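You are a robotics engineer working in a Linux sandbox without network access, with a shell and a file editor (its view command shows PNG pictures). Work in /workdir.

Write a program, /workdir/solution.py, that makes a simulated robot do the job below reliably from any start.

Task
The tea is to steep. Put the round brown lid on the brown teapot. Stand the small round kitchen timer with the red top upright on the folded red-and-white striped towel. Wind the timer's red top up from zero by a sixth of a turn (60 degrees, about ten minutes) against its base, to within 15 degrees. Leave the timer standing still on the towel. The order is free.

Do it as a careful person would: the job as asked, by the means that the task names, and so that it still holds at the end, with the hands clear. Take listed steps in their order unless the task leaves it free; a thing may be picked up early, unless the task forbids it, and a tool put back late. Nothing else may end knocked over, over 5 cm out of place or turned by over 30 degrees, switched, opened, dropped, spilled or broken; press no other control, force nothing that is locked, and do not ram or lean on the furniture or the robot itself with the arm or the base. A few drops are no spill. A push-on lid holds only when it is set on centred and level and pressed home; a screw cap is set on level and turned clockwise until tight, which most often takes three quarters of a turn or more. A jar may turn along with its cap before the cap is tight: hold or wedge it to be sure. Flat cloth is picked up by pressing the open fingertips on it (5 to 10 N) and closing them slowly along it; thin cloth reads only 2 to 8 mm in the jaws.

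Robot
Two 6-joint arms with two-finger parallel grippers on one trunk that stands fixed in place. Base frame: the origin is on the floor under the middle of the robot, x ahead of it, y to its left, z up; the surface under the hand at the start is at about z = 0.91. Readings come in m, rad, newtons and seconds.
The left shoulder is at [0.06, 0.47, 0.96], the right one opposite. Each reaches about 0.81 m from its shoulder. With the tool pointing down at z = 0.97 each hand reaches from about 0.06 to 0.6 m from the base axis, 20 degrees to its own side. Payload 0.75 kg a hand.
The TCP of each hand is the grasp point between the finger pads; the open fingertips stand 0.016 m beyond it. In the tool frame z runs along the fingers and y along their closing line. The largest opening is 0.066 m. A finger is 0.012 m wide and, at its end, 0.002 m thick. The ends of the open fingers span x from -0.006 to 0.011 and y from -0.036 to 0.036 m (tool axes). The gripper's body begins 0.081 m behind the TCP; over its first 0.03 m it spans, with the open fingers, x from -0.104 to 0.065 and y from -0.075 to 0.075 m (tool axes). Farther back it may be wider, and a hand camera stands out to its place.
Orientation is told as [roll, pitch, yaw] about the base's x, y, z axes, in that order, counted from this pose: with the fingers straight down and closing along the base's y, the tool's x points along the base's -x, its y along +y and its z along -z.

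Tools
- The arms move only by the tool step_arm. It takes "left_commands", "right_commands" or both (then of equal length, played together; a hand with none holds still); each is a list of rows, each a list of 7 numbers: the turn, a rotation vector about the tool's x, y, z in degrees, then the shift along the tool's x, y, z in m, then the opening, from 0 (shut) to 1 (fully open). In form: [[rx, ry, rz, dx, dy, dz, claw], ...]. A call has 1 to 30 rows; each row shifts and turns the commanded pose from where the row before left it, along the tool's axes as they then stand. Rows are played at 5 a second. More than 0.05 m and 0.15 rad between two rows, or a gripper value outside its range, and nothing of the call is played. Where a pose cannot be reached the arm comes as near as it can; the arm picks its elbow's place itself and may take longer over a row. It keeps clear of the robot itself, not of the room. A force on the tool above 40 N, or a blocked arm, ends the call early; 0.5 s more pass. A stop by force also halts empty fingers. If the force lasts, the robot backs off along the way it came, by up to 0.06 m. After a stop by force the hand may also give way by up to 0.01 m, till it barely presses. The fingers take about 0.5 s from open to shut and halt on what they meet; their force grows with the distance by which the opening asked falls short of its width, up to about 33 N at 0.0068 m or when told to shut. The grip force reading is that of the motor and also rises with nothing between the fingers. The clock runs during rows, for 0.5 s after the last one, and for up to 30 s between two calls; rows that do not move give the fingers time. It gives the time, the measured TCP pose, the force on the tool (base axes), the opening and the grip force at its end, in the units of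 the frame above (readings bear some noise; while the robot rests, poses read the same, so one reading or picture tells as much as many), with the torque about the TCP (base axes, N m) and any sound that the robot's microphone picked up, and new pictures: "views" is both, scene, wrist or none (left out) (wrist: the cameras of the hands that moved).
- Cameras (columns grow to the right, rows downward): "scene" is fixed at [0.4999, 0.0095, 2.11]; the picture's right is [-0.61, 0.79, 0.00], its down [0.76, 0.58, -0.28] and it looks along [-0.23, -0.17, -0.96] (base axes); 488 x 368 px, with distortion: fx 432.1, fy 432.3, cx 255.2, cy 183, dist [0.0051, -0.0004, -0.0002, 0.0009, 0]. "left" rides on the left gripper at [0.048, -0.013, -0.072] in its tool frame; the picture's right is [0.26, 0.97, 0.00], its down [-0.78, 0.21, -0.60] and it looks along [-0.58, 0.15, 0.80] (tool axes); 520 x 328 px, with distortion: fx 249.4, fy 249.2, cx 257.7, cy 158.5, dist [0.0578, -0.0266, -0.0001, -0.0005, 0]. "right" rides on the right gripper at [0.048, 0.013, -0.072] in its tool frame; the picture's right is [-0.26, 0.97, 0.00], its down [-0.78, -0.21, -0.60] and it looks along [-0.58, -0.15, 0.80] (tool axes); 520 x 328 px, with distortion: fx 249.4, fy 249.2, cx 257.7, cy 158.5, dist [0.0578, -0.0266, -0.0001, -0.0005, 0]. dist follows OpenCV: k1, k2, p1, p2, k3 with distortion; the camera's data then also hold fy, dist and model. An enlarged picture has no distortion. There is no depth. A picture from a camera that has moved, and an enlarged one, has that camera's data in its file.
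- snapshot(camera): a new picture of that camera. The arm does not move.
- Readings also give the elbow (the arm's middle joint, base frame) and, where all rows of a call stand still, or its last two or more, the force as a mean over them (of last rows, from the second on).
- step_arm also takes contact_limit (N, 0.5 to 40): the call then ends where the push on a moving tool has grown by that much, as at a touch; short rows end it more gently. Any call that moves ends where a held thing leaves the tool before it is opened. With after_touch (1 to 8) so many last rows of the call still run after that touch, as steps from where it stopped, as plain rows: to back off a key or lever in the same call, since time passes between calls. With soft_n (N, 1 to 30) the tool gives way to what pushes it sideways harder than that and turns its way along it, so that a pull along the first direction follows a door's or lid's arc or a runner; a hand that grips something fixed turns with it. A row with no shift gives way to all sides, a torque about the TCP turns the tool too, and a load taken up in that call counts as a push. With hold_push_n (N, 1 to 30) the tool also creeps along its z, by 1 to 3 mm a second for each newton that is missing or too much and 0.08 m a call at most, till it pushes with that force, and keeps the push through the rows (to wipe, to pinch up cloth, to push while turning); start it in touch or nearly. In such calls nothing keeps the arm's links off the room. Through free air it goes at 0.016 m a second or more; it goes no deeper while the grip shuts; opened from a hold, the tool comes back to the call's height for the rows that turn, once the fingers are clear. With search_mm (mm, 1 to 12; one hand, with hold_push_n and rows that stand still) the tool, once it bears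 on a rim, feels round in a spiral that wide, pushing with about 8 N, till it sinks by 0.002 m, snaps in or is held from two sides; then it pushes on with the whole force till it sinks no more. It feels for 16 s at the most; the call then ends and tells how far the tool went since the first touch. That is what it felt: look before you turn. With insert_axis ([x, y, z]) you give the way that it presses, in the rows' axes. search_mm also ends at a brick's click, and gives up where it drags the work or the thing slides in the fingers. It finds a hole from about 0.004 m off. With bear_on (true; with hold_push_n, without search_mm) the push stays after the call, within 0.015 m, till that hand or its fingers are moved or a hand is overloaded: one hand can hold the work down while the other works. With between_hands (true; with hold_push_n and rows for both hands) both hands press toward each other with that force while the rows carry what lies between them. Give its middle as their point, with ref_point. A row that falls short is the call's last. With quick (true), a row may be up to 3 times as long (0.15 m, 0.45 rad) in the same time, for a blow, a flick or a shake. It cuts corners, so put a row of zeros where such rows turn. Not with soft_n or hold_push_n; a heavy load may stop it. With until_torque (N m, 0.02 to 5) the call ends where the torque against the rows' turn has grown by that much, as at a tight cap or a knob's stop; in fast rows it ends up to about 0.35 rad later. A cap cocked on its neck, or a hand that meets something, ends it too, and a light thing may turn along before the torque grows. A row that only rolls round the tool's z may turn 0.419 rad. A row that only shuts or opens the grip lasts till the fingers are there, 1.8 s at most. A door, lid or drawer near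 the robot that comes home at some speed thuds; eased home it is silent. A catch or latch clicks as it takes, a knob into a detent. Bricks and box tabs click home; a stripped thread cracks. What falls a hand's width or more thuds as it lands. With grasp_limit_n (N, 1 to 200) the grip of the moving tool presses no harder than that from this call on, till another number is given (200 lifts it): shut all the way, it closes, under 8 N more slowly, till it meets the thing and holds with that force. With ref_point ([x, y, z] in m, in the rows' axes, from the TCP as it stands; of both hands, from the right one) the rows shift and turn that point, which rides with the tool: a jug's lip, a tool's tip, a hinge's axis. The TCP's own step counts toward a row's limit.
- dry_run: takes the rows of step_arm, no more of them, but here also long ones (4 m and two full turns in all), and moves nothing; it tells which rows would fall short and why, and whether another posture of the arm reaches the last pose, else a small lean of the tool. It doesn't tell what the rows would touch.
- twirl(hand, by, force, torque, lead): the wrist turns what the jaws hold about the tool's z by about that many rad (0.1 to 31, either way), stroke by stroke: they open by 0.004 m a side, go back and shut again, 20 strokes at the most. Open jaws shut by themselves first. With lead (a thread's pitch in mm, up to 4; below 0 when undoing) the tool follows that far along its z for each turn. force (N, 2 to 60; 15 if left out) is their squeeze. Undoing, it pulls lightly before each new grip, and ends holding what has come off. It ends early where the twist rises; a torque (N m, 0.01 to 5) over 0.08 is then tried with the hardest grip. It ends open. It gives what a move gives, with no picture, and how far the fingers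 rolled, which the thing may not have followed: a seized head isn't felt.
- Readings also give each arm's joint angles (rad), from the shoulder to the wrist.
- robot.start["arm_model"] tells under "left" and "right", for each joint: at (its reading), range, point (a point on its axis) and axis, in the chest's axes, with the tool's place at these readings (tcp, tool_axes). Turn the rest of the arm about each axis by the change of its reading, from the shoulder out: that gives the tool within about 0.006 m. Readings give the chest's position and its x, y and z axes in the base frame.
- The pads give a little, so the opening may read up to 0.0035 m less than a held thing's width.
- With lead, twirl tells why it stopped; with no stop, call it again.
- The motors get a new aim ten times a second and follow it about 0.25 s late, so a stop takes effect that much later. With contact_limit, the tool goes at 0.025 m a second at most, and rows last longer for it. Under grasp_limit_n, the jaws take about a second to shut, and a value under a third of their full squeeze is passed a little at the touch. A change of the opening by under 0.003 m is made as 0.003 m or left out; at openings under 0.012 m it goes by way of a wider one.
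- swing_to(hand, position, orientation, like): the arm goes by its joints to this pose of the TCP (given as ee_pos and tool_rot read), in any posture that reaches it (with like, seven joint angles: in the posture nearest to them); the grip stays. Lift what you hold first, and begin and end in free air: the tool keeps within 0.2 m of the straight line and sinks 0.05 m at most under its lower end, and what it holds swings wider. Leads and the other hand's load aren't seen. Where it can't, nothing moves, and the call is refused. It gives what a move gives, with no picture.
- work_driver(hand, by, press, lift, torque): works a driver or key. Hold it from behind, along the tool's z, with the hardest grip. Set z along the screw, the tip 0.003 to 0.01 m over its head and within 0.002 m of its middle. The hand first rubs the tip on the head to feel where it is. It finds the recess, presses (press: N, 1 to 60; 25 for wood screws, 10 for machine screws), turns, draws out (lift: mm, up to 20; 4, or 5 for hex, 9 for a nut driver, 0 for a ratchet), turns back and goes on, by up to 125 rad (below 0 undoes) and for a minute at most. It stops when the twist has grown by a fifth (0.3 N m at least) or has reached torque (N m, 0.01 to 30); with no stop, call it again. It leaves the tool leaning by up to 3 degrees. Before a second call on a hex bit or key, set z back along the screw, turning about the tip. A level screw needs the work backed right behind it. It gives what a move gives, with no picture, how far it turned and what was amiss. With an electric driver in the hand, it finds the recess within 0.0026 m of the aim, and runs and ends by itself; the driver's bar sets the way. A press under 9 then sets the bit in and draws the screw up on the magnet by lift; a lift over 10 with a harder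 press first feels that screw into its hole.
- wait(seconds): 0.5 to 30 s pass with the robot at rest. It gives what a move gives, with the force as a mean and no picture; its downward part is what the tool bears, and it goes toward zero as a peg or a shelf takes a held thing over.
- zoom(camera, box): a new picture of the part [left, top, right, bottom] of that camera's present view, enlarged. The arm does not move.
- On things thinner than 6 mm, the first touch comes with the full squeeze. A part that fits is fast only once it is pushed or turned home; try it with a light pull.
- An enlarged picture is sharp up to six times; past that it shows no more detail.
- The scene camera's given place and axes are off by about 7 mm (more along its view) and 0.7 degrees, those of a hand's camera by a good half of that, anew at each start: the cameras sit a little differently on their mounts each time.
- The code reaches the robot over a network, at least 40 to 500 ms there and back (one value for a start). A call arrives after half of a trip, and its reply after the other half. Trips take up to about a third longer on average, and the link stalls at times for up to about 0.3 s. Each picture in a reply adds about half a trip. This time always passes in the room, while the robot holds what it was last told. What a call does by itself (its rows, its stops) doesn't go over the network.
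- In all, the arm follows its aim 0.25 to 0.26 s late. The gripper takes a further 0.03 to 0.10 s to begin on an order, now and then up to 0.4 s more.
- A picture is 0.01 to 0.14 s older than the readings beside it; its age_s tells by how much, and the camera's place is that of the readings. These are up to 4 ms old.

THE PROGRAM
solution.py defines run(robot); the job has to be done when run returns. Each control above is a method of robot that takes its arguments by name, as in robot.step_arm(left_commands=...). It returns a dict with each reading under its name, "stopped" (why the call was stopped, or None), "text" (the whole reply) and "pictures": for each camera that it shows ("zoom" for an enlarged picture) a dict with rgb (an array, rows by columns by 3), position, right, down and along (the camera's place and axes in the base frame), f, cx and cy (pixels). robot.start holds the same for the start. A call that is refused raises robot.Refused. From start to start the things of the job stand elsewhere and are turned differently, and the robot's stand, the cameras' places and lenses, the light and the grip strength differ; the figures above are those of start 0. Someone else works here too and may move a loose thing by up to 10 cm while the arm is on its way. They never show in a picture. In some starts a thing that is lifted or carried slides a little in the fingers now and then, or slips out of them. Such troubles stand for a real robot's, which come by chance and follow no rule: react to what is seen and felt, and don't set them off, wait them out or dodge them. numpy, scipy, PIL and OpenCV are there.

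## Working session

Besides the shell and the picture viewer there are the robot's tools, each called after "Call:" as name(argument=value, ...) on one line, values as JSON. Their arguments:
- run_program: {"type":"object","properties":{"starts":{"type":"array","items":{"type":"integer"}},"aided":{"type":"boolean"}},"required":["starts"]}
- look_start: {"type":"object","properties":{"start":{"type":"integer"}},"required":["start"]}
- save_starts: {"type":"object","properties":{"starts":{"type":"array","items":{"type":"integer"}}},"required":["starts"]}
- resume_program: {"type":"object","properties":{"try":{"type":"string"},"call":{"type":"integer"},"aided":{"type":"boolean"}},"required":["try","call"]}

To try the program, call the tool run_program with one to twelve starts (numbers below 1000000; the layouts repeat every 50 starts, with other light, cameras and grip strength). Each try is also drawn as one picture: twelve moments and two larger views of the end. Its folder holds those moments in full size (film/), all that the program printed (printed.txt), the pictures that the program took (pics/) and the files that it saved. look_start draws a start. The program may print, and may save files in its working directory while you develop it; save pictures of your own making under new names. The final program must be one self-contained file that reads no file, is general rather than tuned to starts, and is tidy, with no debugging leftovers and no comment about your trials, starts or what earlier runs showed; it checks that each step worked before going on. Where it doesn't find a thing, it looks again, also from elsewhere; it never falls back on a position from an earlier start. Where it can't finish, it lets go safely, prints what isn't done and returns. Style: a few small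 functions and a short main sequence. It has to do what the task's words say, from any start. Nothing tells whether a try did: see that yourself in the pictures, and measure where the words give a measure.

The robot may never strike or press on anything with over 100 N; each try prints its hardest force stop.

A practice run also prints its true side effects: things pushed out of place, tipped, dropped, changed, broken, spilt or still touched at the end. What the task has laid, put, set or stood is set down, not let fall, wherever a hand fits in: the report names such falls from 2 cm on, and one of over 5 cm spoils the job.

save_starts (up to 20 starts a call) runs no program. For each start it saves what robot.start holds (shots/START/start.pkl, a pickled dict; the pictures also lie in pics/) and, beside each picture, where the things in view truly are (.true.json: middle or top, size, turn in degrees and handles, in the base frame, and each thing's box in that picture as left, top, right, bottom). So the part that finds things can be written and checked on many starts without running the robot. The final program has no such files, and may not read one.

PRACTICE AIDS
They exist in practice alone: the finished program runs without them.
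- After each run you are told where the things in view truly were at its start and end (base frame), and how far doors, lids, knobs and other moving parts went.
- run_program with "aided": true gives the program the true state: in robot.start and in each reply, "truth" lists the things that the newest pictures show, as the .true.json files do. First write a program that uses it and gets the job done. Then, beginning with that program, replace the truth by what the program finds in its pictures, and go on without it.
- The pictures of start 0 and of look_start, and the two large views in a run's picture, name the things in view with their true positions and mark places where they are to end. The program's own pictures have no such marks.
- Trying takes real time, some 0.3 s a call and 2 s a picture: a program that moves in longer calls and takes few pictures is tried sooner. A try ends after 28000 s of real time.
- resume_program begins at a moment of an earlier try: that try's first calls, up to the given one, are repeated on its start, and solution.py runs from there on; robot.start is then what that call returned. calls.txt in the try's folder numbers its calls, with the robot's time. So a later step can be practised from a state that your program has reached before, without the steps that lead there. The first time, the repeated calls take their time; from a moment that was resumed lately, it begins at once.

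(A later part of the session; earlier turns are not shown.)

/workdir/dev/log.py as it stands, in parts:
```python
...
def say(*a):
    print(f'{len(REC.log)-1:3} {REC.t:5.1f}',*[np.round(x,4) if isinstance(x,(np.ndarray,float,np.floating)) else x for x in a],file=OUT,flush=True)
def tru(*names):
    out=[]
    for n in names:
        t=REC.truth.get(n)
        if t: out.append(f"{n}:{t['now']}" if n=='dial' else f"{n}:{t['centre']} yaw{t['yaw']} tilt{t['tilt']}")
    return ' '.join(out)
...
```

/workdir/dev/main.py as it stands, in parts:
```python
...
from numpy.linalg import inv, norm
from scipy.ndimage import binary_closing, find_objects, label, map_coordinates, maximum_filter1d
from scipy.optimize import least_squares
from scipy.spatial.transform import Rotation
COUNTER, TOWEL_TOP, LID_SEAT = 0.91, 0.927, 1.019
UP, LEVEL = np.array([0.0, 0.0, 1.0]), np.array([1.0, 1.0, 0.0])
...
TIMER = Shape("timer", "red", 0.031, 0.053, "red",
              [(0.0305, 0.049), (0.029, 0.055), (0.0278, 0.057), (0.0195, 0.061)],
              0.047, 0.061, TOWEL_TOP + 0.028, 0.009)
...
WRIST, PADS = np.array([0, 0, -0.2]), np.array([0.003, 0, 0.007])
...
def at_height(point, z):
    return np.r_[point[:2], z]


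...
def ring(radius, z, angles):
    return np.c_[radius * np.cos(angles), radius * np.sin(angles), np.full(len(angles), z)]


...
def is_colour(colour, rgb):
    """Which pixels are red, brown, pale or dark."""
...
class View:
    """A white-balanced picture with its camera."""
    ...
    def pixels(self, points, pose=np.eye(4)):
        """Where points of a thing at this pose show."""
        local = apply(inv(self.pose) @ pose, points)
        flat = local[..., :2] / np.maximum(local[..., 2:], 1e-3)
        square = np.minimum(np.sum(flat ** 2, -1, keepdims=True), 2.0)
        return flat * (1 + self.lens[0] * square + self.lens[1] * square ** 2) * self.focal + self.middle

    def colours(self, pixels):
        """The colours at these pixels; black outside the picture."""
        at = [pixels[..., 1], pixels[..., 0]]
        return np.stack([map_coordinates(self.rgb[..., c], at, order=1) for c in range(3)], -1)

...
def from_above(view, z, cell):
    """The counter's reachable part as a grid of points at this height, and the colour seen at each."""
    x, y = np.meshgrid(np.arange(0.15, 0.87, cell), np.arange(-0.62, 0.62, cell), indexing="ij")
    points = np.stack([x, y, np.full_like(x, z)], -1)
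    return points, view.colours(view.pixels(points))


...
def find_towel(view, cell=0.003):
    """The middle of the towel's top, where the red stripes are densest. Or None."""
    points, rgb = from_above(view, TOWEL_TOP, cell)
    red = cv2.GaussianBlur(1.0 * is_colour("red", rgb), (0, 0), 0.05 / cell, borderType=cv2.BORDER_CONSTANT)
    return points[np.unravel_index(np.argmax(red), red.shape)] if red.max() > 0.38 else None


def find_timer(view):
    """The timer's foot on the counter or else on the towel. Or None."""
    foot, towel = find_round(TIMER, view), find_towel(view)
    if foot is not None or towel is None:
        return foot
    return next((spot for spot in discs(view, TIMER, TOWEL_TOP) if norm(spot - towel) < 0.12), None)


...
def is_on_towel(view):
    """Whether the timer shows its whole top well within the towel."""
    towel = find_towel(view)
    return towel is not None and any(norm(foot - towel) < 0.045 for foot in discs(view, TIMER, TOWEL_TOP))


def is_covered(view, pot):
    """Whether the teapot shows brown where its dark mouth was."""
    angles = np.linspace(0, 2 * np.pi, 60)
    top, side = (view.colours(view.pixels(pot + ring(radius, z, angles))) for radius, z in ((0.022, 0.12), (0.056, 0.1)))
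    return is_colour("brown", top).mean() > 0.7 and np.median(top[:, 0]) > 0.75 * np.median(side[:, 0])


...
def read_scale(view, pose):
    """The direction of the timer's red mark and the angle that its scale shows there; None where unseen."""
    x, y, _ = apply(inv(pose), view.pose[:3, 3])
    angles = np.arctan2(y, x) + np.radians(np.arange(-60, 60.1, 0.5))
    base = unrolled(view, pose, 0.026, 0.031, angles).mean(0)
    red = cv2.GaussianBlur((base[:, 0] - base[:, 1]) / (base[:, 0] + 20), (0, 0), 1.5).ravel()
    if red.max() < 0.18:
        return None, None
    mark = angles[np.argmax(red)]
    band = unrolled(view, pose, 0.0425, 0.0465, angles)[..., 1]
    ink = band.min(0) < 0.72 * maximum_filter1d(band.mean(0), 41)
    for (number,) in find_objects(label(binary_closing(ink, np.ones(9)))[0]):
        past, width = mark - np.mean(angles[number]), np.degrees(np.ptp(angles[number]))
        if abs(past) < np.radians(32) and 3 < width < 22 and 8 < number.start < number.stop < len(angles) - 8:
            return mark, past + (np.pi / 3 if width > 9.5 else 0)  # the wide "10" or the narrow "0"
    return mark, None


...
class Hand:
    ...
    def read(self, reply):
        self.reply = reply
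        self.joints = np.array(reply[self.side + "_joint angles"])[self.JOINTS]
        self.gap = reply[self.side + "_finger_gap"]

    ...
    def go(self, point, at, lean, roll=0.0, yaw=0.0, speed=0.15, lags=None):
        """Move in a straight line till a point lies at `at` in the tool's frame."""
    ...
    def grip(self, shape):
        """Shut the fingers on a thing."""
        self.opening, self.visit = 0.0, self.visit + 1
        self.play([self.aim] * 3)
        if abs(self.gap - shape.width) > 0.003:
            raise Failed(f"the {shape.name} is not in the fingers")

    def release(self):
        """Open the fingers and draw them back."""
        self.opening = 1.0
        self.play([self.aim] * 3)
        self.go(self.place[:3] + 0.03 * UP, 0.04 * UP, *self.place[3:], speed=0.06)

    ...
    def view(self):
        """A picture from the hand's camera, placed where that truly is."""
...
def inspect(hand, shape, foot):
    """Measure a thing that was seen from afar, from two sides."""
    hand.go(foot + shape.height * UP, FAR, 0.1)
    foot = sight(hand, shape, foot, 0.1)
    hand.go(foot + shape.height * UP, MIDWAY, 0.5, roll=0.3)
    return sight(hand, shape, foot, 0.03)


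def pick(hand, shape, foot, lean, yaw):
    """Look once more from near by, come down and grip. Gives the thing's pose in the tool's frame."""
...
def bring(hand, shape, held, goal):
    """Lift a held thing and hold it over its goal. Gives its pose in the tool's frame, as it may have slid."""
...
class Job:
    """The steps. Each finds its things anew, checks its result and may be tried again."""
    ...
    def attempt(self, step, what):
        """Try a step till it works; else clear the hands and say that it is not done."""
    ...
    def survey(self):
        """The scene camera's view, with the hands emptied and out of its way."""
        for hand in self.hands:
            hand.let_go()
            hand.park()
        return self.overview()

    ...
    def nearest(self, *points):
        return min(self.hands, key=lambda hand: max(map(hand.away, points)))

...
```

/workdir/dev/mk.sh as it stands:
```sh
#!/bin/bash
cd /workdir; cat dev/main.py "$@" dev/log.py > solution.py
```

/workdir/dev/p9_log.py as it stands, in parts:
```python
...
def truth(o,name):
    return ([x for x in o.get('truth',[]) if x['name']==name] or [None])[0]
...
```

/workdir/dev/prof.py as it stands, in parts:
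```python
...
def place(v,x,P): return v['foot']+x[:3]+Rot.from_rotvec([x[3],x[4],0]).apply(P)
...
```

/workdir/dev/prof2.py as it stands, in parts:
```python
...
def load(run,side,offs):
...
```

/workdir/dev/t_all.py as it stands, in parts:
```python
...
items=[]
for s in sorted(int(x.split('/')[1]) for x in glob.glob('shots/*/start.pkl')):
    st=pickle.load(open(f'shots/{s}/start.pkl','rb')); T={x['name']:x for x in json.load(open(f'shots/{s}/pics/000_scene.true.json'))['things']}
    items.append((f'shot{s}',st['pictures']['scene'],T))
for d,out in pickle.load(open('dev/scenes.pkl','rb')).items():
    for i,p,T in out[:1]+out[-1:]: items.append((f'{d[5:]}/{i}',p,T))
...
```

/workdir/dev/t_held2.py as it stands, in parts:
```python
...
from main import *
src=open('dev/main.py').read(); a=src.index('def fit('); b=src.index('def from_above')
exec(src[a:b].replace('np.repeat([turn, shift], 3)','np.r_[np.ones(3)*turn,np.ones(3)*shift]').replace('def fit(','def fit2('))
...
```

View /workdir/runs/022_start37/film.png

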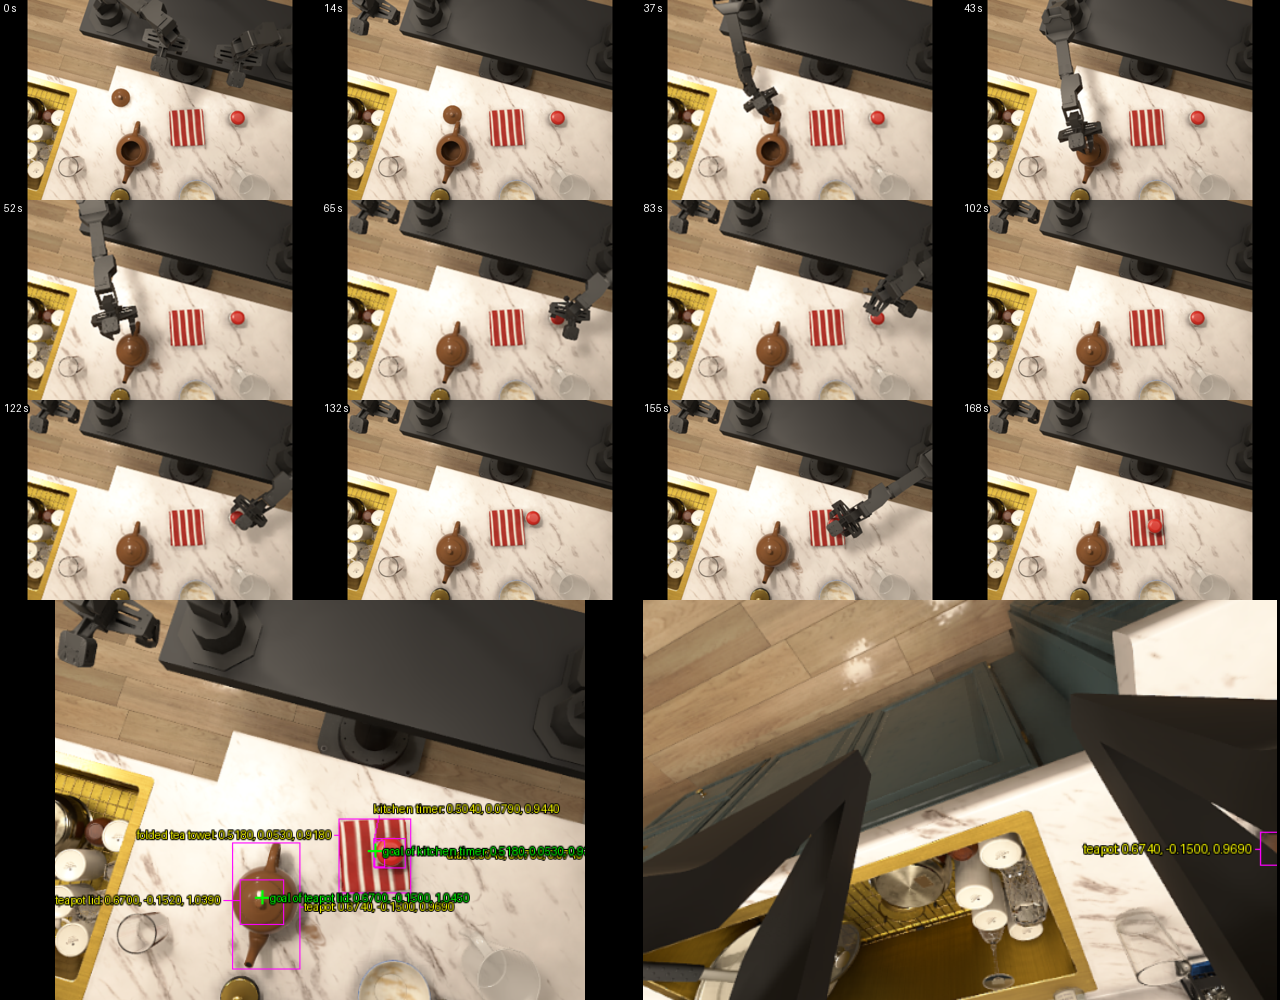

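```bash
cd /workdir && grep -E "towel" runs/022_start37/out.txt | cut -c1-220; python3 - <<'E'
import json,glob
for f in sorted(glob.glob('shots/*/pics/*scene*.true.json'))[:6]:
    for x in json.load(open(f)) if isinstance(json.load(open(f)),list) else json.load(open(f)).get('things',[]):
        if 'towel' in x['name']: print(f,x)
E
cat > dev/t_tw3.py <<'E'
import pickle,sys,glob,os,numpy as np,cv2
sys.path.insert(0,'dev'); import main as M
from numpy.linalg import norm
np.set_printoptions(precision=1,suppress=True,linewidth=220)
cache='dev/towels.pkl'; C=pickle.load(open(cache,'rb')) if os.path.exists(cache) else {}
for d in sorted(glob.glob('runs/01[5-9]*')+glob.glob('runs/0[2-9]*')):
    if d in C or not os.path.exists(d+'/log.pkl'): continue
    log,ex=pickle.load(open(d+'/log.pkl','rb')); txt=open(d+'/out.txt').read().split('\n')
    idx=[int(l.split()[0]) for l in txt if len(l.split())>2 and l.split()[2]=='towel']; out=[]; T={}
    views={e[1]:e for e in ex if e[0]=='view'}
    for i,(n,k,r) in enumerate(log):
        for x in r.get('truth',[]): T[x['name']]=x
        if i in idx and i in views and 'folded tea towel' in T: out.append((i,r['pictures'][views[i][4]],views[i][2],dict(T)))
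    C[d]=out[:4]
pickle.dump(C,open(cache,'wb'))
def alt(view,cell=0.003):
    points, rgb = M.from_above(view, M.TOWEL_TOP, cell)
    red=M.is_colour('red',rgb).astype(np.uint8)
    cloth=cv2.morphologyEx(red,cv2.MORPH_CLOSE,cv2.getStructuringElement(cv2.MORPH_ELLIPSE,(9,9)))
    depth=cv2.distanceTransform(cloth,cv2.DIST_L2,5)*cell
    return (points[depth>depth.max()-0.006].mean(0) if depth.max()>0.0 else None),depth.max()
if __name__=='__main__':
    E=[]
    for d,out in C.items():
        for i,p,pose,T in out:
            v=M.View(p,pose); w=np.array(T['folded tea towel']['centre']); t=np.array(T['kitchen timer']['centre'])
            a=M.find_towel(v); b,dep=alt(v)
            E.append((norm((a-w)[:2]),norm((b-w)[:2]),dep))
            print(d[5:],i,round(norm((t-w)[:2]),2),(a-w)[:2]*1000,(b-w)[:2]*1000,round(dep,3))
    print(np.percentile(E,[0,50,90,100],axis=0)*1000)
E
python3 dev/t_tw3.py
```

```text
 73 102.2 on_towel False kitchen timer:[0.421, 0.251, 0.927] yaw117.0 tilt0 dial:63.5 folded tea towel:[0.518, 0.053, 0.918] yaw108.0 tilt0
 73 102.2 located towel [0.531 0.052 0.927]
 75 107.0 towel [0.519 0.067 0.927] folded tea towel:[0.518, 0.053, 0.918] yaw108.0 tilt0
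 88 121.7 has_moved False 0.0 folded tea towel:[0.518, 0.053, 0.918] yaw108.0 tilt0 
 95 132.3 on_towel False kitchen timer:[0.45, 0.149, 0.927] yaw99.0 tilt0 dial:60.5 folded tea towel:[0.518, 0.053, 0.918] yaw108.0 tilt0
 95 132.3 located towel [0.525 0.058 0.927]
 97 137.1 towel [0.507 0.088 0.927] folded tea towel:[0.518, 0.053, 0.918] yaw108.0 tilt0
110 151.1 has_moved False 0.0 folded tea towel:[0.518, 0.053, 0.918] yaw108.0 tilt0 
114 154.8 has_moved False 0.09 folded tea towel:[0.518, 0.053, 0.918] yaw108.0 tilt0 
120 159.8 has_moved False 0.09 folded tea towel:[0.518, 0.053, 0.918] yaw108.0 tilt0 
125 167.4 on_towel True kitchen timer:[0.504, 0.079, 0.944] yaw97.0 tilt0 dial:58.3 folded tea towel:[0.518, 0.053, 0.918] yaw108.0 tilt0
125 167.4 END kitchen timer:[0.504, 0.079, 0.944] yaw97.0 tilt0 dial:58.3 folded tea towel:[0.518, 0.053, 0.918] yaw108.0 tilt0 lid-mouth [-0.8 -1.5  0. ] tilt 0
shots/0/pics/000_scene.true.json {'name': 'folded tea towel', 'centre': [0.41, -0.179, 0.918], 'size': [0.158, 0.164, 0.017], 'yaw': -141.0, 'tilt': 0, 'foot_top_z': [0.909, 0.927], 'box': [186, 219, 244, 277]}
shots/1/pics/000_scene.true.json {'name': 'folded tea towel', 'centre': [0.46, 0.01, 0.918], 'size': [0.158, 0.164, 0.017], 'yaw': -90.0, 'tilt': 0, 'foot_top_z': [0.909, 0.927], 'box': [280, 168, 350, 236]}
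shots/10/pics/000_scene.true.json {'name': 'folded tea towel', 'centre': [0.502, 0.007, 0.918], 'size': [0.158, 0.164, 0.017], 'yaw': -9.0, 'tilt': 0, 'foot_top_z': [0.909, 0.927], 'box': [264, 182, 331, 246]}
shots/11/pics/000_scene.true.json {'name': 'folded tea towel', 'centre': [0.329, -0.034, 0.918], 'size': [0.158, 0.164, 0.017], 'yaw': 145.0, 'tilt': 0, 'foot_top_z': [0.909, 0.927], 'box': [217, 191, 290, 267]}
shots/12/pics/000_scene.true.json {'name': 'folded tea towel', 'centre': [0.387, 0.046, 0.918], 'size': [0.158, 0.164, 0.017], 'yaw': -19.0, 'tilt': 0, 'foot_top_z': [0.909, 0.927], 'box': [216, 210, 307, 301]}
shots/13/pics/000_scene.true.json {'name': 'folded tea towel', 'centre': [0.343, 0.134, 0.918], 'size': [0.158, 0.164, 0.017], 'yaw': 21.0, 'tilt': 0, 'foot_top_z': [0.909, 0.927], 'box': [246, 216, 328, 297]}
015_start0 92 0.33 [-5. -9.] [-4.2 -8.8] 0.073
015_start16 89 0.23 [-3. 13.] [-1.6 13.6] 0.075
015_start18 72 0.24 [9. 2.] [9.4 1.5] 0.077
015_start21 62 0.32 [-3.  9.] [-2.2  8.7] 0.072
015_start22 61 0.16 [-3.  4.] [-3.  -0.5] 0.075
015_start7 139 0.2 [ 0. -5.] [ 0.  -3.5] 0.074
015_start7 162 0.11 [-1. -1.] [-1.2 -3.3] 0.075
017_start11 71 0.29 [1. 8.] [1.7 7.3] 0.074
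017_start11 106 0.29 [1. 8.] [3.1 7. ] 0.074
017_start11 187 0.29 [1. 8.] [1.4 8. ] 0.074
017_start11 221 0.29 [1. 8.] [2.9 9.2] 0.072
017_start12 98 0.26 [-3.  6.] [-5.9  7.9] 0.07
017_start13 79 0.21 [-1.  8.] [-0.2  6.1] 0.074
017_start14 87 0.29 [-6. -3.] [-5.4 -4.9] 0.074
017_start14 99 0.22 [-9. -6.] [-8.4 -5.4] 0.074
017_start14 120 0.22 [-6. -6.] [-6.6 -6.6] 0.074
017_start15 66 0.22 [0. 3.] [1.9 4.5] 0.073
017_start15 88 0.21 [3. 3.] [0.2 2.7] 0.071
017_start2 61 0.22 [-17.   2.] [-15.8  -0.6] 0.072
017_start3 68 0.24 [-6.  5.] [-6.1  3.1] 0.075
017_start4 73 0.3 [-12.   7.] [-14.6   8. ] 0.07
017_start5 81 0.28 [-9.  6.] [-10.1   4.6] 0.075
017_start6 62 0.27 [5. 7.] [5.1 9.6] 0.074Traceback (most recent call last):
  File "/workdir/dev/t_tw3.py", line 28, in <module>
    E.append((norm((a-w)[:2]),norm((b-w)[:2]),dep))
                    ~^~
TypeError: unsupported operand type(s) for -: 'NoneType' and 'float'
```

```bash
cd /workdir && sed -i 's/a=M.find_towel(v); b,dep=alt(v)/a=M.find_towel(v); b,dep=alt(v); a=w+1 if a is None else a; b=w+1 if b is None else b/' dev/t_tw3.py && python3 dev/t_tw3.py | tail -62
```

```text
017_start12 98 0.26 [-3.  6.] [-5.9  7.9] 0.07
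017_start13 79 0.21 [-1.  8.] [-0.2  6.1] 0.074
017_start14 87 0.29 [-6. -3.] [-5.4 -4.9] 0.074
017_start14 99 0.22 [-9. -6.] [-8.4 -5.4] 0.074
017_start14 120 0.22 [-6. -6.] [-6.6 -6.6] 0.074
017_start15 66 0.22 [0. 3.] [1.9 4.5] 0.073
017_start15 88 0.21 [3. 3.] [0.2 2.7] 0.071
017_start2 61 0.22 [-17.   2.] [-15.8  -0.6] 0.072
017_start3 68 0.24 [-6.  5.] [-6.1  3.1] 0.075
017_start4 73 0.3 [-12.   7.] [-14.6   8. ] 0.07
017_start5 81 0.28 [-9.  6.] [-10.1   4.6] 0.075
017_start6 62 0.27 [5. 7.] [5.1 9.6] 0.074
017_start6 91 0.0 [1000. 1000.] [-80.9  44.2] 0.006
017_start6 95 0.0 [1000. 1000.] [488.8 -86.8] 0.016
017_start6 99 0.0 [11. -2.] [2.5 8.1] 0.074
017_start8 70 0.33 [-6.  0.] [-6.8 -1.1] 0.074
017_start9 69 0.22 [0. 7.] [1.1 6.1] 0.074
020_start11 87 0.29 [-2. 11.] [1.2 9.7] 0.074
020_start17 69 0.18 [ 8. 12.] [ 9.8 12.5] 0.072
020_start17 90 0.19 [11. 15.] [10.3 14.7] 0.072
020_start19 86 0.29 [ 1. 12.] [0.2 9.2] 0.074
020_start20 68 0.32 [ 3. 11.] [ 3. 11.] 0.08
020_start20 108 0.31 [ 4. 12.] [ 4. 12.] 0.08
020_start20 145 0.31 [ 1. 12.] [ 2.5 13.5] 0.079
020_start20 226 0.31 [ 1. 14.] [ 3.5 12.7] 0.079
020_start23 65 0.37 [-6.  4.] [-8.2  3.1] 0.07
020_start24 64 0.21 [2. 5.] [2.8 7.3] 0.074
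020_start25 62 0.27 [10. 11.] [8.8 9.2] 0.075
020_start26 65 0.25 [-2.  8.] [-2.4  8.1] 0.074
020_start27 72 0.21 [-4.  4.] [-5.2  5.6] 0.068
020_start29 122 0.24 [-10.   3.] [-7.   1.5] 0.075
020_start30 70 0.35 [-7. 11.] [-8.6 11.9] 0.07
020_start6 71 0.27 [5. 7.] [6.1 6.7] 0.074
021_start1 5 0.17 [-1. -6.] [ 0.  -6.9] 0.075
021_start1 24 0.17 [-1.  3.] [-0.2  0.4] 0.075
021_start10 5 0.24 [2. 0.] [-1.2  0. ] 0.073
021_start10 25 0.19 [-10.  -6.] [-13.7  -5.2] 0.072
021_start13 5 0.21 [-13.   8.] [-10.9   8.2] 0.072
021_start16 5 0.23 [-15.  -2.] [-7.7  6.3] 0.063
021_start20 5 0.32 [ -9. -37.] [ -3.8 -33.5] 0.073
021_start20 26 0.32 [-3. 14.] [-3.  15.5] 0.074
021_start20 47 0.33 [ 0. 14.] [-0.1 15.1] 0.074
021_start22 5 0.17 [-6. 16.] [-5.3 14.7] 0.072
021_start32 5 0.2 [-12.   7.] [-11.    8.8] 0.069
021_start37 5 0.22 [-17.  -4.] [-15.9  -7.6] 0.075
022_start11 72 0.29 [-2.  8.] [-1.2  9.4] 0.071
022_start20 70 0.31 [-3. 14.] [-4.4 14.4] 0.074
022_start22 60 0.16 [-3.  7.] [-2.   1.5] 0.075
022_start31 66 0.29 [-11.   1.] [-11.4   1.4] 0.075
022_start32 67 0.2 [-3.  4.] [-2.7  5.6] 0.069
022_start33 89 0.2 [-5.  6.] [-3.4  4.8] 0.074
022_start34 75 0.22 [ 4. -5.] [ 2.8 -5.9] 0.074
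022_start35 61 0.25 [-3.  5.] [-3.4  7. ] 0.07
022_start37 75 0.22 [ 1. 14.] [-0.6 11.8] 0.074
022_start37 97 0.12 [-11.  35.] [ 1.3 18. ] 0.075
022_start38 66 0.35 [-8.  6.] [-6.   4.8] 0.074
022_start39 70 0.26 [-6.  7.] [-6.8  4.7] 0.074
022_start7 89 0.19 [-3. -5.] [-1.8 -4.6] 0.075
[[   1.4    0.4    6. ]
 [   9.5    9.5   73.8]
 [  17.1   16.1   75. ]
 [1414.2  496.5   79.8]]
```

```bash
cd /workdir && python3 - <<'E'
s=open('dev/main.py').read()
def rep(a,b):
    global s
    assert s.count(a)==1,(s.count(a),a)
    s=s.replace(a,b)
rep('''    """The middle of the towel's top, where the red stripes are densest. Or None."""
    points, rgb = from_above(view, TOWEL_TOP, cell)
    red = cv2.GaussianBlur(1.0 * is_colour("red", rgb), (0, 0), 0.05 / cell, borderType=cv2.BORDER_CONSTANT)
    return points[np.unravel_index(np.argmax(red), red.shape)] if red.max() > 0.38 else None
''','''    """The middle of the towel's top, the spot deepest within what the red stripes span. Or None."""
    points, rgb = from_above(view, TOWEL_TOP, cell)
    cloth = ndimage.binary_fill_holes(ndimage.binary_closing(is_colour("red", rgb), np.ones((9, 9))))
    depth = ndimage.distance_transform_edt(cloth, cell)
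    return points[depth > depth.max() - 0.006].mean(0) if depth.max() > 0.05 else None
''')
rep('from scipy.ndimage import binary_closing, find_objects, label, map_coordinates, maximum_filter1d\n','from scipy import ndimage\n')
rep('[map_coordinates(','[ndimage.map_coordinates(')
rep('0.72 * maximum_filter1d(','0.72 * ndimage.maximum_filter1d(')
rep('in find_objects(label(binary_closing(ink, np.ones(9)))[0]):','in ndimage.find_objects(ndimage.label(ndimage.binary_closing(ink, np.ones(9)))[0]):')
rep('''    top, side = (view.colours(view.pixels(pot + ring(radius, z, angles))) for radius, z in ((0.022, 0.12), (0.056, 0.1)))
''','''    top, side = view.colours(view.pixels(pot + np.array([ring(0.022, 0.12, angles), ring(0.056, 0.1, angles)])))
''')
open('dev/main.py','w').write(s)
E
cat > dev/t_tw4.py <<'E'
import pickle,sys,glob,os,json,numpy as np,cv2
sys.path.insert(0,'dev'); import main as M
from scipy import ndimage
from numpy.linalg import norm
np.set_printoptions(precision=1,suppress=True,linewidth=220)
def dep(view,cell=0.003):
    points, rgb = M.from_above(view, M.TOWEL_TOP, cell)
    cloth = ndimage.binary_fill_holes(ndimage.binary_closing(M.is_colour("red", rgb), np.ones((9, 9))))
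    depth = ndimage.distance_transform_edt(cloth, cell); b=np.unravel_index(depth.argmax(),depth.shape)
    return depth.max(), depth[norm(points-points[b],axis=-1)>0.12].max()
def rep(name,E):
    E=np.array(E); print(name,len(E)); print(np.percentile(E,[0,5,50,95,100],axis=0).T*1000)
E=[]
for f in sorted(glob.glob('shots/*/start.pkl')):
    v=M.View(pickle.load(open(f,'rb'))['pictures']['scene']); T={x['name']:x for x in json.load(open(os.path.dirname(f)+'/pics/000_scene.true.json'))}
    a=M.find_towel(v)
    if 'folded tea towel' not in T or a is None: print(f,a,dep(v)); continue
    E.append((norm((a-T['folded tea towel']['centre'])[:2]),*dep(v)))
    if E[-1][0]>0.03: print(f,E[-1])
rep('starts',E)
os.system('python3 -c "import sys;sys.path.insert(0,\'dev\');import ontowel"')
E=[];F=[]
for d,out in pickle.load(open('dev/scenes.pkl','rb')).items():
    for i,p,T in out:
        v=M.View(p); a=M.find_towel(v); w=np.array(T['folded tea towel']['centre']); t=np.array(T['kitchen timer']['centre'])
        if a is None: print(d,i,None,dep(v)); continue
        (E if t[2]<0.94 else F).append((norm((a-w)[:2]),*dep(v)))
        if M.is_on_towel(v)!=(t[2]>0.94): print(d,i,'on towel wrong',t,w)
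rep('parked',E); rep('with timer',F)
E=[]
for d,out in pickle.load(open('dev/towels.pkl','rb')).items():
    for i,p,pose,T in out:
        v=M.View(p,pose); a=M.find_towel(v); w=np.array(T['folded tea towel']['centre'])
        if a is None: print(d,i,None,dep(v)); continue
        E.append((norm((a-w)[:2]),*dep(v)))
rep('hand',E)
E
python3 dev/t_tw4.py
```

```text
Traceback (most recent call last):
  File "/workdir/dev/t_tw4.py", line 15, in <module>
    v=M.View(pickle.load(open(f,'rb'))['pictures']['scene']); T={x['name']:x for x in json.load(open(os.path.dirname(f)+'/pics/000_scene.true.json'))}
                                                                 ~^^^^^^^^
TypeError: string indices must be integers, not 'str'
```

```bash
cd /workdir && sed -i "s#000_scene.true.json'))}#000_scene.true.json'))['things']}#" dev/t_tw4.py && python3 dev/t_tw4.py
```

```text
shots/19/start.pkl (np.float64(0.035098559444673896), np.float64(0.051000000000000004), np.float64(0.031320919526731654))
shots/2/start.pkl None (np.float64(0.04743416490252569), np.float64(0.031320919526731654))
shots/24/start.pkl None (np.float64(0.04846648326421053), np.float64(0.03189043743820395))
shots/36/start.pkl None (np.float64(0.04080441152620633), np.float64(0.03189043743820395))
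starts 77
[[ 1.1  2.7 12.  23.5 35.1]
 [51.  54.5 70.8 76.  77.8]
 [18.2 27.  31.3 32.3 32.4]]
parked 267
[[ 1.8  4.1 10.5 21.2 24.9]
 [62.6 63.  72.1 76.5 77.9]
 [ 6.  30.6 31.3 32.3 32.4]]
with timer 83
[[ 2.5  5.1 10.7 20.7 24.9]
 [62.6 64.1 72.1 76.9 77.8]
 [ 0.   0.   3.  10.7 13.4]]
runs/017_start6 91 None (np.float64(0.006), np.float64(0.0))
runs/017_start6 95 None (np.float64(0.004242640687119285), np.float64(0.0))
hand 67
[[ 0.5  2.3  9.2 17.6 33.3]
 [63.6 69.  72.6 76.8 78.7]
 [ 0.   0.   0.  34.1 35. ]]
```

```bash
cd /workdir && sed -i 's/if depth.max() > 0.05 else None/if depth.max() > 0.045 else None/' dev/main.py && cat > dev/slip2.py <<'E'
import pickle,sys,glob,numpy as np
from numpy.linalg import norm
np.set_printoptions(precision=3,suppress=True,linewidth=220)
tot={'lid':0,'timer':0}
for d in sorted(glob.glob('runs/01[3-9]*')+glob.glob('runs/0[2-9]*')):
    try: log,ex=pickle.load(open(d+'/log.pkl','rb'))
    except Exception as e: continue
    T={}; grip=None; op={'left':1,'right':1}
    for i,(n,k,r) in enumerate(log):
        for x in r.get('truth',[]): T[x['name']]=x
        if n!='step_arm': continue
        side='left' if 'left_commands' in k else 'right'
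        o=k[side+'_commands'][-1][6]
        if o==0 and op[side]>0: grip=(i,r['time'],np.array(r[side+'_ee_pos']),'lid' if r[side+'_finger_gap']<0.04 else 'timer'); tot[grip[3]]+=1
        op[side]=o
        if r['stopped'] and 'left the tool' in r['stopped']:
            p=np.array(r[side+'_ee_pos']); name={'lid':'teapot lid','timer':'kitchen timer'}[grip[3]]; goal=T[{'lid':'teapot','timer':'folded tea towel'}[grip[3]]]['centre']
            after=next((x for nn,kk,rr in log[i+1:] if nn=='snapshot' for x in rr.get('truth',[]) if x['name']==name),None)
            print(d[5:],grip[3],'call+',i-grip[0],f"t+{r['time']-grip[1]:.1f} moved {norm((p-grip[2])[:2]):.3f} up {p[2]-grip[2][2]:.3f} to goal {norm((p-goal)[:2]):.3f}",'landed',after and (after['centre'],after['tilt'],round(norm((np.array(after['centre'])-goal)[:2]),3)))
print(tot)
E
python3 dev/slip2.py
```

```text
013_start7 timer call+ 2 t+3.1 moved 0.005 up 0.053 to goal 0.184 landed ([0.404, 0.097, 0.927], 0, np.float64(0.2))
014_start1 timer call+ 3 t+3.9 moved 0.119 up 0.043 to goal 0.063 landed ([0.349, 0.023, 0.927], 0, np.float64(0.115))
014_start16 lid call+ 2 t+2.7 moved 0.001 up 0.091 to goal 0.127 landed ([0.547, -0.176, 0.93], 0, np.float64(0.127))
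015_start0 lid call+ 2 t+3.6 moved 0.001 up 0.126 to goal 0.240 landed ([0.391, -0.431, 0.93], 0, np.float64(0.245))
015_start16 lid call+ 2 t+3.6 moved 0.001 up 0.150 to goal 0.201 landed ([0.521, -0.277, 0.93], 0, np.float64(0.2))
015_start16 timer call+ 3 t+4.9 moved 0.218 up 0.044 to goal 0.010 landed ([0.479, 0.012, 0.944], 0, np.float64(0.013))
015_start7 lid call+ 2 t+3.0 moved 0.001 up 0.064 to goal 0.158 landed ([0.521, -0.349, 0.93], 0, np.float64(0.159))
015_start7 lid call+ 2 t+3.3 moved 0.002 up 0.095 to goal 0.162 landed ([0.519, -0.347, 0.93], 0, np.float64(0.16))
015_start7 lid call+ 2 t+3.4 moved 0.001 up 0.095 to goal 0.161 landed ([0.519, -0.347, 0.93], 0, np.float64(0.16))
015_start7 lid call+ 2 t+3.1 moved 0.002 up 0.080 to goal 0.162 landed ([0.518, -0.347, 0.93], 0, np.float64(0.161))
015_start7 timer call+ 3 t+5.0 moved 0.148 up 0.041 to goal 0.043 landed ([0.437, 0.013, 0.927], 0, np.float64(0.112))
017_start12 lid call+ 2 t+3.6 moved 0.001 up 0.126 to goal 0.256 landed ([0.446, -0.318, 0.93], 0, np.float64(0.255))
017_start14 lid call+ 2 t+3.1 moved 0.001 up 0.073 to goal 0.257 landed ([0.421, -0.302, 0.93], 0, np.float64(0.254))
017_start14 timer call+ 2 t+2.8 moved 0.001 up 0.048 to goal 0.219 landed ([0.309, 0.241, 0.927], 0, np.float64(0.218))
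017_start15 timer call+ 3 t+3.5 moved 0.003 up 0.050 to goal 0.222 landed ([0.375, 0.208, 0.927], 0, np.float64(0.214))
020_start17 timer call+ 2 t+2.7 moved 0.002 up 0.047 to goal 0.184 landed ([0.418, 0.192, 0.927], 0, np.float64(0.191))
020_start19 lid call+ 2 t+2.3 moved 0.001 up 0.081 to goal 0.228 landed ([0.422, -0.291, 0.93], 0, np.float64(0.23))
020_start20 timer call+ 2 t+2.3 moved 0.002 up 0.029 to goal 0.304 landed ([0.312, 0.289, 0.927], 0, np.float64(0.312))
020_start29 lid call+ 2 t+2.9 moved 0.005 up 0.084 to goal 0.202 landed ([0.417, -0.175, 0.93], 0, np.float64(0.205))
020_start29 lid call+ 2 t+3.7 moved 0.005 up 0.139 to goal 0.204 landed ([0.42, -0.177, 0.93], 0, np.float64(0.203))
021_start20 timer call+ 2 t+2.2 moved 0.004 up 0.046 to goal 0.312 landed ([0.309, 0.294, 0.927], 0, np.float64(0.322))
021_start20 timer call+ 2 t+2.6 moved 0.001 up 0.046 to goal 0.318 landed ([0.316, 0.306, 0.927], 0, np.float64(0.331))
022_start33 lid call+ 2 t+3.0 moved 0.003 up 0.072 to goal 0.178 landed ([0.476, -0.123, 0.93], 0, np.float64(0.173))
022_start37 timer call+ 3 t+4.2 moved 0.161 up 0.045 to goal 0.063 landed ([0.45, 0.149, 0.927], 0, np.float64(0.118))
022_start7 lid call+ 2 t+3.5 moved 0.004 up 0.104 to goal 0.179 landed ([0.493, -0.273, 0.93], 0, np.float64(0.178))
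{'lid': 74, 'timer': 205}
```

```bash
cd /workdir && cat > dev/x8.py <<'E'


def run(robot):
    job = Job(robot)
    view = job.survey()
    foot = find_timer(view)
    hand = job.nearest(foot)
    true = np.array(REC.truth["kitchen timer"]["centre"])
    foot = inspect(hand, TIMER, foot)
    bias = (foot - true) * LEVEL
    T = REC.truth["folded tea towel"]
    c, yaw = np.array(T["centre"]), np.radians(T["yaw"])
    opts = [(np.array([np.cos(yaw + k * np.pi / 2), np.sin(yaw + k * np.pi / 2), 0]), (0.079, 0.082)[k % 2]) for k in range(4)]
    u, half = max(opts, key=lambda o: o[0] @ (true - c))
    inside = [-0.02, -0.012, -0.006, 0.0, 0.006, 0.014][int(robot.start["time"] * 0 + round(true[0] * 1000)) % 6]
    goal = at_height(c + u * (half - inside) + bias, TOWEL_TOP)
    say("DROP at", inside, goal)
    try:
        hand.go(at_height(foot, hand.place[2]), PADS, 0.4)
        held = pick(hand, TIMER, foot, 0.4, 0.0)
        bring(hand, TIMER, held, goal)
        hand.release()
    except Failed:
        pass
    job.survey()
    say("LANDED", tru("kitchen timer", "folded tea towel"), round(half - (np.array(REC.truth["kitchen timer"]["centre"]) - c) @ u, 3))
    job.attempt(job.stand_timer, "the timer does not stand on the towel")
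E
dev/mk.sh dev/x8.py; python3 - <<'E'
import json
for s in range(40):
    T={x['name']:x for x in json.load(open(f'shots/{s}/pics/000_scene.true.json'))['things']}
    if 'kitchen timer' in T: print(s,round(T['kitchen timer']['centre'][0]*1000)%6,end='; ')
E
```

```text
0 1; 1 2; 2 1; 3 5; 4 0; 5 2; 6 1; 7 0; 8 1; 9 1; 10 1; 11 2; 12 5; 13 0; 14 3; 15 3; 16 0; 17 5; 18 0; 19 2; 20 2; 21 4; 22 5; 23 3; 24 3; 25 0; 26 3; 27 5; 28 1; 29 3; 30 0; 31 1; 32 3; 33 5; 34 5; 35 0; 36 2; 37 0; 38 0; 39 2; 
```

Call:
run_program(starts=[4,6,8,5,19,14,23,21,3], aided=true)

```text
start 4: the program ran to its end; ended at 74 s after 55 calls; force stops 0; side effects: none; picture: runs/023_start4/film.png
truly, at the start (base frame, m): teapot lid middle [0.35, -0.222, 0.93], turned -136.0 degrees; teapot middle [0.62, -0.144, 0.969], turned 90.0 degrees; kitchen timer middle [0.396, 0.323, 0.927], turned -174.0 degrees; folded tea towel middle [0.411, 0.024, 0.918], turned -71.0 degrees; dial middle [0.396, 0.323, 0.958], turned to 0.0 degrees (shut 0.0, open 355.0); measuring jug middle [0.575, 0.335, 0.982], turned -130.0 degrees; cereal bowl middle [0.69, 0.16, 0.944], turned -90.0 degrees
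truly, at the end (base frame, m): teapot lid middle [0.35, -0.222, 0.93], turned -136.0 degrees; teapot middle [0.62, -0.144, 0.969], turned 90.0 degrees; kitchen timer middle [0.41, 0.049, 0.944], turned 156.0 degrees; folded tea towel middle [0.412, 0.022, 0.918], turned -72.0 degrees; dial middle [0.41, 0.049, 0.974], turned to 1.0 degrees (shut 0.0, open 355.0); mug middle [0.4, 0.631, 0.965], turned -90.0 degrees; measuring jug middle [0.575, 0.335, 0.982], turned -130.0 degrees
truly, parts that move: dial turns from 0 (shut) to 355 (open) degrees: 0 at the start, 0 to 1.2 on the way, 1 at the end; kettle lid turns from 0 (shut) to 82 (open) degrees: -0 at the start, -0 to -0 on the way, -0 at the end

start 6: the program ran to its end; ended at 107 s after 70 calls; force stops 0; side effects: none; picture: runs/023_start6/film.png
truly, at the start (base frame, m): teapot lid middle [0.455, -0.229, 0.93], turned 80.0 degrees; teapot middle [0.62, -0.094, 0.969], turned 90.0 degrees; kitchen timer middle [0.391, 0.311, 0.927], turned -68.0 degrees; folded tea towel middle [0.376, 0.042, 0.918], turned -164.0 degrees; dial middle [0.391, 0.311, 0.958], turned to 0.0 degrees (shut 0.0, open 355.0); measuring jug middle [0.575, 0.385, 0.982], turned -130.0 degrees
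truly, at the end (base frame, m): teapot lid middle [0.455, -0.229, 0.93], turned 80.0 degrees; teapot middle [0.62, -0.094, 0.969], turned 90.0 degrees; kitchen timer middle [0.37, 0.047, 0.944], turned -99.0 degrees; folded tea towel middle [0.376, 0.041, 0.918], turned -164.0 degrees; dial middle [0.37, 0.047, 0.974], turned to 0.0 degrees (shut 0.0, open 355.0); measuring jug middle [0.575, 0.385, 0.982], turned -130.0 degrees
truly, parts that move: dial turns from 0 (shut) to 355 (open) degrees: 0 at the start, 0 to 0.6 on the way, 0 at the end; wide unit top drawer slides from 0 (shut) to 420 (open) mm: 0 at the start, 0 to 0 on the way, 0 at the end

start 8: the program ran to its end; ended at 67 s after 55 calls; force stops 0; side effects: none; picture: runs/023_start8/film.png
truly, at the start (base frame, m): teapot lid middle [0.46, -0.29, 0.93], turned 13.0 degrees; teapot middle [0.636, -0.194, 0.969], turned 95.0 degrees; kitchen timer middle [0.259, 0.345, 0.927], turned 91.0 degrees; folded tea towel middle [0.414, 0.055, 0.918], turned -116.0 degrees; dial middle [0.259, 0.345, 0.958], turned to 0.0 degrees (shut 0.0, open 355.0); measuring jug middle [0.575, 0.335, 0.982], turned -130.0 degrees
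truly, at the end (base frame, m): teapot lid middle [0.46, -0.29, 0.93], turned 13.0 degrees; teapot middle [0.636, -0.194, 0.969], turned 95.0 degrees; kitchen timer middle [0.401, 0.053, 0.944], turned 75.0 degrees; folded tea towel middle [0.415, 0.054, 0.918], turned -115.0 degrees; dial middle [0.401, 0.053, 0.974], turned to 0.0 degrees (shut 0.0, open 355.0); measuring jug middle [0.575, 0.335, 0.982], turned -130.0 degrees
truly, parts that move: dial turns from 0 (shut) to 355 (open) degrees: 0 at the start, 0 to 0.7 on the way, 0 at the end; wide unit top drawer slides from 0 (shut) to 420 (open) mm: 0 at the start, 0 to 0 on the way, 0 at the end; kettle switch turns from 0 (shut) to 14 (open) degrees: 0 at the start, 0 to 0 on the way, 0 at the end

start 5: the program ran to its end; ended at 726 s after 434 calls; force stops 0; side effects: timer tipped; kitchen timer was let fall 2 cm into its place; picture: runs/023_start5/film.png
truly, at the start (base frame, m): teapot lid middle [0.384, -0.305, 0.93], turned 80.0 degrees; teapot middle [0.62, -0.194, 0.969], turned 90.0 degrees; kitchen timer middle [0.308, 0.247, 0.927], turned -81.0 degrees; folded tea towel middle [0.363, -0.005, 0.918], turned -110.0 degrees; dial middle [0.308, 0.247, 0.958], turned to 0.0 degrees (shut 0.0, open 355.0); measuring jug middle [0.575, 0.285, 0.982], turned -130.0 degrees
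truly, at the end (base frame, m): teapot lid middle [0.384, -0.305, 0.93], turned 80.0 degrees; teapot middle [0.659, -0.167, 0.969], turned 63.0 degrees; kitchen timer middle [0.46, 0.073, 0.941], turned -53.0 degrees; folded tea towel middle [0.363, -0.006, 0.918], turned -111.0 degrees; dial middle [0.484, 0.091, 0.941], turned to 0.0 degrees (shut 0.0, open 355.0); measuring jug middle [0.575, 0.285, 0.982], turned -130.0 degrees
truly, parts that move: dial turns from 0 (shut) to 355 (open) degrees: 0 at the start, 0 to 0.2 on the way, 0 at the end; wide unit top drawer slides from 0 (shut) to 420 (open) mm: 0 at the start, 0 to 0 on the way, 0 at the end; kitchen scale tare button slides from 0 (shut) to 2 (open) mm: -0 at the start, -0 to -0 on the way, -0 at the end; kettle switch turns from 0 (shut) to 14 (open) degrees: 0 at the start, 0 to 0 on the way, 0 at the end; spray bottle trigger turns from 0 (shut) to 20 (open) degrees: -0 at the start, -0 to -0 on the way, -0 at the end
Not done: the timer does not stand on the towel (the timer is not where it was).

start 19: the program ran to its end; ended at 98 s after 77 calls; force stops 0; side effects: none; picture: runs/023_start19/film.png
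truly, at the start (base frame, m): teapot lid middle [0.43, -0.292, 0.93], turned -60.0 degrees; teapot middle [0.596, -0.14, 0.969], turned -2.0 degrees; kitchen timer middle [0.386, 0.339, 0.927], turned -35.0 degrees; folded tea towel middle [0.356, 0.052, 0.918], turned -73.0 degrees; dial middle [0.386, 0.339, 0.958], turned to 0.0 degrees (shut 0.0, open 355.0); measuring jug middle [0.575, 0.335, 0.982], turned -130.0 degrees; cereal bowl middle [0.69, 0.16, 0.944], turned -90.0 degrees
truly, at the end (base frame, m): teapot lid middle [0.43, -0.292, 0.93], turned -60.0 degrees; teapot middle [0.596, -0.14, 0.969], turned -2.0 degrees; kitchen timer middle [0.366, 0.081, 0.944], turned -79.0 degrees; folded tea towel middle [0.356, 0.051, 0.918], turned -72.0 degrees; dial middle [0.366, 0.081, 0.974], turned to 1.6 degrees (shut 0.0, open 355.0); mug middle [0.4, 0.631, 0.965], turned -90.0 degrees; measuring jug middle [0.575, 0.335, 0.982], turned -130.0 degrees
truly, parts that move: dial turns from 0 (shut) to 355 (open) degrees: 0 at the start, 0 to 2.2 on the way, 1.6 at the end; kettle switch turns from 0 (shut) to 14 (open) degrees: 0 at the start, 0 to 0 on the way, 0 at the end

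start 14: the program ran to its end; ended at 78 s after 49 calls; force stops 0; side effects: none; picture: runs/023_start14/film.png
truly, at the start (base frame, m): teapot lid middle [0.419, -0.302, 0.93], turned -126.0 degrees; teapot middle [0.62, -0.144, 0.969], turned 90.0 degrees; kitchen timer middle [0.351, 0.326, 0.927], turned -145.0 degrees; folded tea towel middle [0.393, 0.04, 0.918], turned -134.0 degrees; dial middle [0.351, 0.326, 0.958], turned to 0.0 degrees (shut 0.0, open 355.0); measuring jug middle [0.575, 0.335, 0.982], turned -130.0 degrees
truly, at the end (base frame, m): teapot lid middle [0.419, -0.302, 0.93], turned -126.0 degrees; teapot middle [0.62, -0.144, 0.969], turned 90.0 degrees; kitchen timer middle [0.392, 0.045, 0.944], turned -168.0 degrees; folded tea towel middle [0.393, 0.04, 0.918], turned -134.0 degrees; dial middle [0.392, 0.045, 0.974], turned to 1.0 degrees (shut 0.0, open 355.0); mug middle [0.4, 0.631, 0.965], turned -90.0 degrees; measuring jug middle [0.575, 0.335, 0.982], turned -130.0 degrees
truly, parts that move: dial turns from 0 (shut) to 355 (open) degrees: 0 at the start, 0 to 1.3 on the way, 1 at the end; kettle switch turns from 0 (shut) to 14 (open) degrees: 0 at the start, 0 to 0 on the way, 0 at the end; kettle lid turns from 0 (shut) to 82 (open) degrees: -0 at the start, -0 to -0 on the way, -0 at the end

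start 23: the program ran to its end; ended at 322 s after 223 calls; force stops 0; side effects: none; picture: runs/023_start23/film.png
truly, at the start (base frame, m): teapot lid middle [0.436, -0.261, 0.93], turned 131.0 degrees; teapot middle [0.62, -0.194, 0.969], turned 90.0 degrees; kitchen timer middle [0.309, 0.301, 0.927], turned 13.0 degrees; folded tea towel middle [0.417, -0.06, 0.918], turned -27.0 degrees; dial middle [0.309, 0.301, 0.958], turned to 0.0 degrees (shut 0.0, open 355.0); measuring jug middle [0.575, 0.285, 0.982], turned -130.0 degrees
truly, at the end (base frame, m): teapot lid middle [0.436, -0.261, 0.93], turned 131.0 degrees; teapot middle [0.62, -0.194, 0.969], turned 90.0 degrees; kitchen timer middle [0.393, -0.048, 0.944], turned 49.0 degrees; folded tea towel middle [0.417, -0.064, 0.918], turned -29.0 degrees; dial middle [0.393, -0.048, 0.974], turned to 98.8 degrees (shut 0.0, open 355.0); measuring jug middle [0.575, 0.285, 0.982], turned -130.0 degrees
truly, parts that move: dial turns from 0 (shut) to 355 (open) degrees: 0 at the start, 0 to 108.2 on the way, 98.8 at the end; kettle switch turns from 0 (shut) to 14 (open) degrees: 0 at the start, 0 to 0 on the way, 0 at the end; spray bottle trigger turns from 0 (shut) to 20 (open) degrees: -0 at the start, -0 to -0 on the way, -0 at the end

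start 21: the program ran to its end; ended at 70 s after 58 calls; force stops 0; side effects: none; picture: runs/023_start21/film.png
truly, at the start (base frame, m): teapot lid middle [0.346, -0.34, 0.93], turned 133.0 degrees; teapot middle [0.62, -0.244, 0.969], turned 90.0 degrees; kitchen timer middle [0.364, 0.247, 0.927], turned -124.0 degrees; folded tea towel middle [0.402, -0.068, 0.918], turned 155.0 degrees; dial middle [0.364, 0.247, 0.958], turned to 0.0 degrees (shut 0.0, open 355.0); measuring jug middle [0.575, 0.235, 0.982], turned -130.0 degrees
truly, at the end (base frame, m): teapot lid middle [0.346, -0.34, 0.93], turned 133.0 degrees; teapot middle [0.62, -0.244, 0.969], turned 90.0 degrees; kitchen timer middle [0.417, -0.066, 0.944], turned -145.0 degrees; folded tea towel middle [0.404, -0.068, 0.918], turned 153.0 degrees; dial middle [0.417, -0.066, 0.974], turned to 0.1 degrees (shut 0.0, open 355.0); mug middle [0.4, 0.531, 0.965], turned -90.0 degrees
truly, parts that move: dial turns from 0 (shut) to 355 (open) degrees: 0 at the start, 0 to 0.2 on the way, 0.1 at the end; kettle switch turns from 0 (shut) to 14 (open) degrees: 0 at the start, 0 to 0 on the way, 0 at the end

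start 3: the program ran to its end; ended at 69 s after 54 calls; force stops 0; side effects: none; picture: runs/023_start3/film.png
truly, at the start (base frame, m): teapot lid middle [0.397, -0.11, 0.93], turned -63.0 degrees; teapot middle [0.62, -0.16, 0.969], turned -109.0 degrees; kitchen timer middle [0.413, 0.343, 0.927], turned -75.0 degrees; folded tea towel middle [0.441, 0.101, 0.918], turned -83.0 degrees; dial middle [0.413, 0.343, 0.958], turned to 0.0 degrees (shut 0.0, open 355.0); measuring jug middle [0.575, 0.335, 0.982], turned -130.0 degrees
truly, at the end (base frame, m): teapot lid middle [0.397, -0.11, 0.93], turned -63.0 degrees; teapot middle [0.62, -0.16, 0.969], turned -109.0 degrees; kitchen timer middle [0.438, 0.097, 0.944], turned -97.0 degrees; folded tea towel middle [0.441, 0.101, 0.918], turned -84.0 degrees; dial middle [0.438, 0.097, 0.974], turned to 1.5 degrees (shut 0.0, open 355.0); mug middle [0.4, 0.631, 0.965], turned -90.0 degrees; measuring jug middle [0.575, 0.335, 0.982], turned -130.0 degrees
truly, parts that move: dial turns from 0 (shut) to 355 (open) degrees: 0 at the start, 0 to 2.3 on the way, 1.5 at the end; kettle switch turns from 0 (shut) to 14 (open) degrees: 0 at the start, 0 to 0 on the way, 0 at the end; kettle lid turns from 0 (shut) to 82 (open) degrees: -0 at the start, -0 to -0 on the way, -0 at the end
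```

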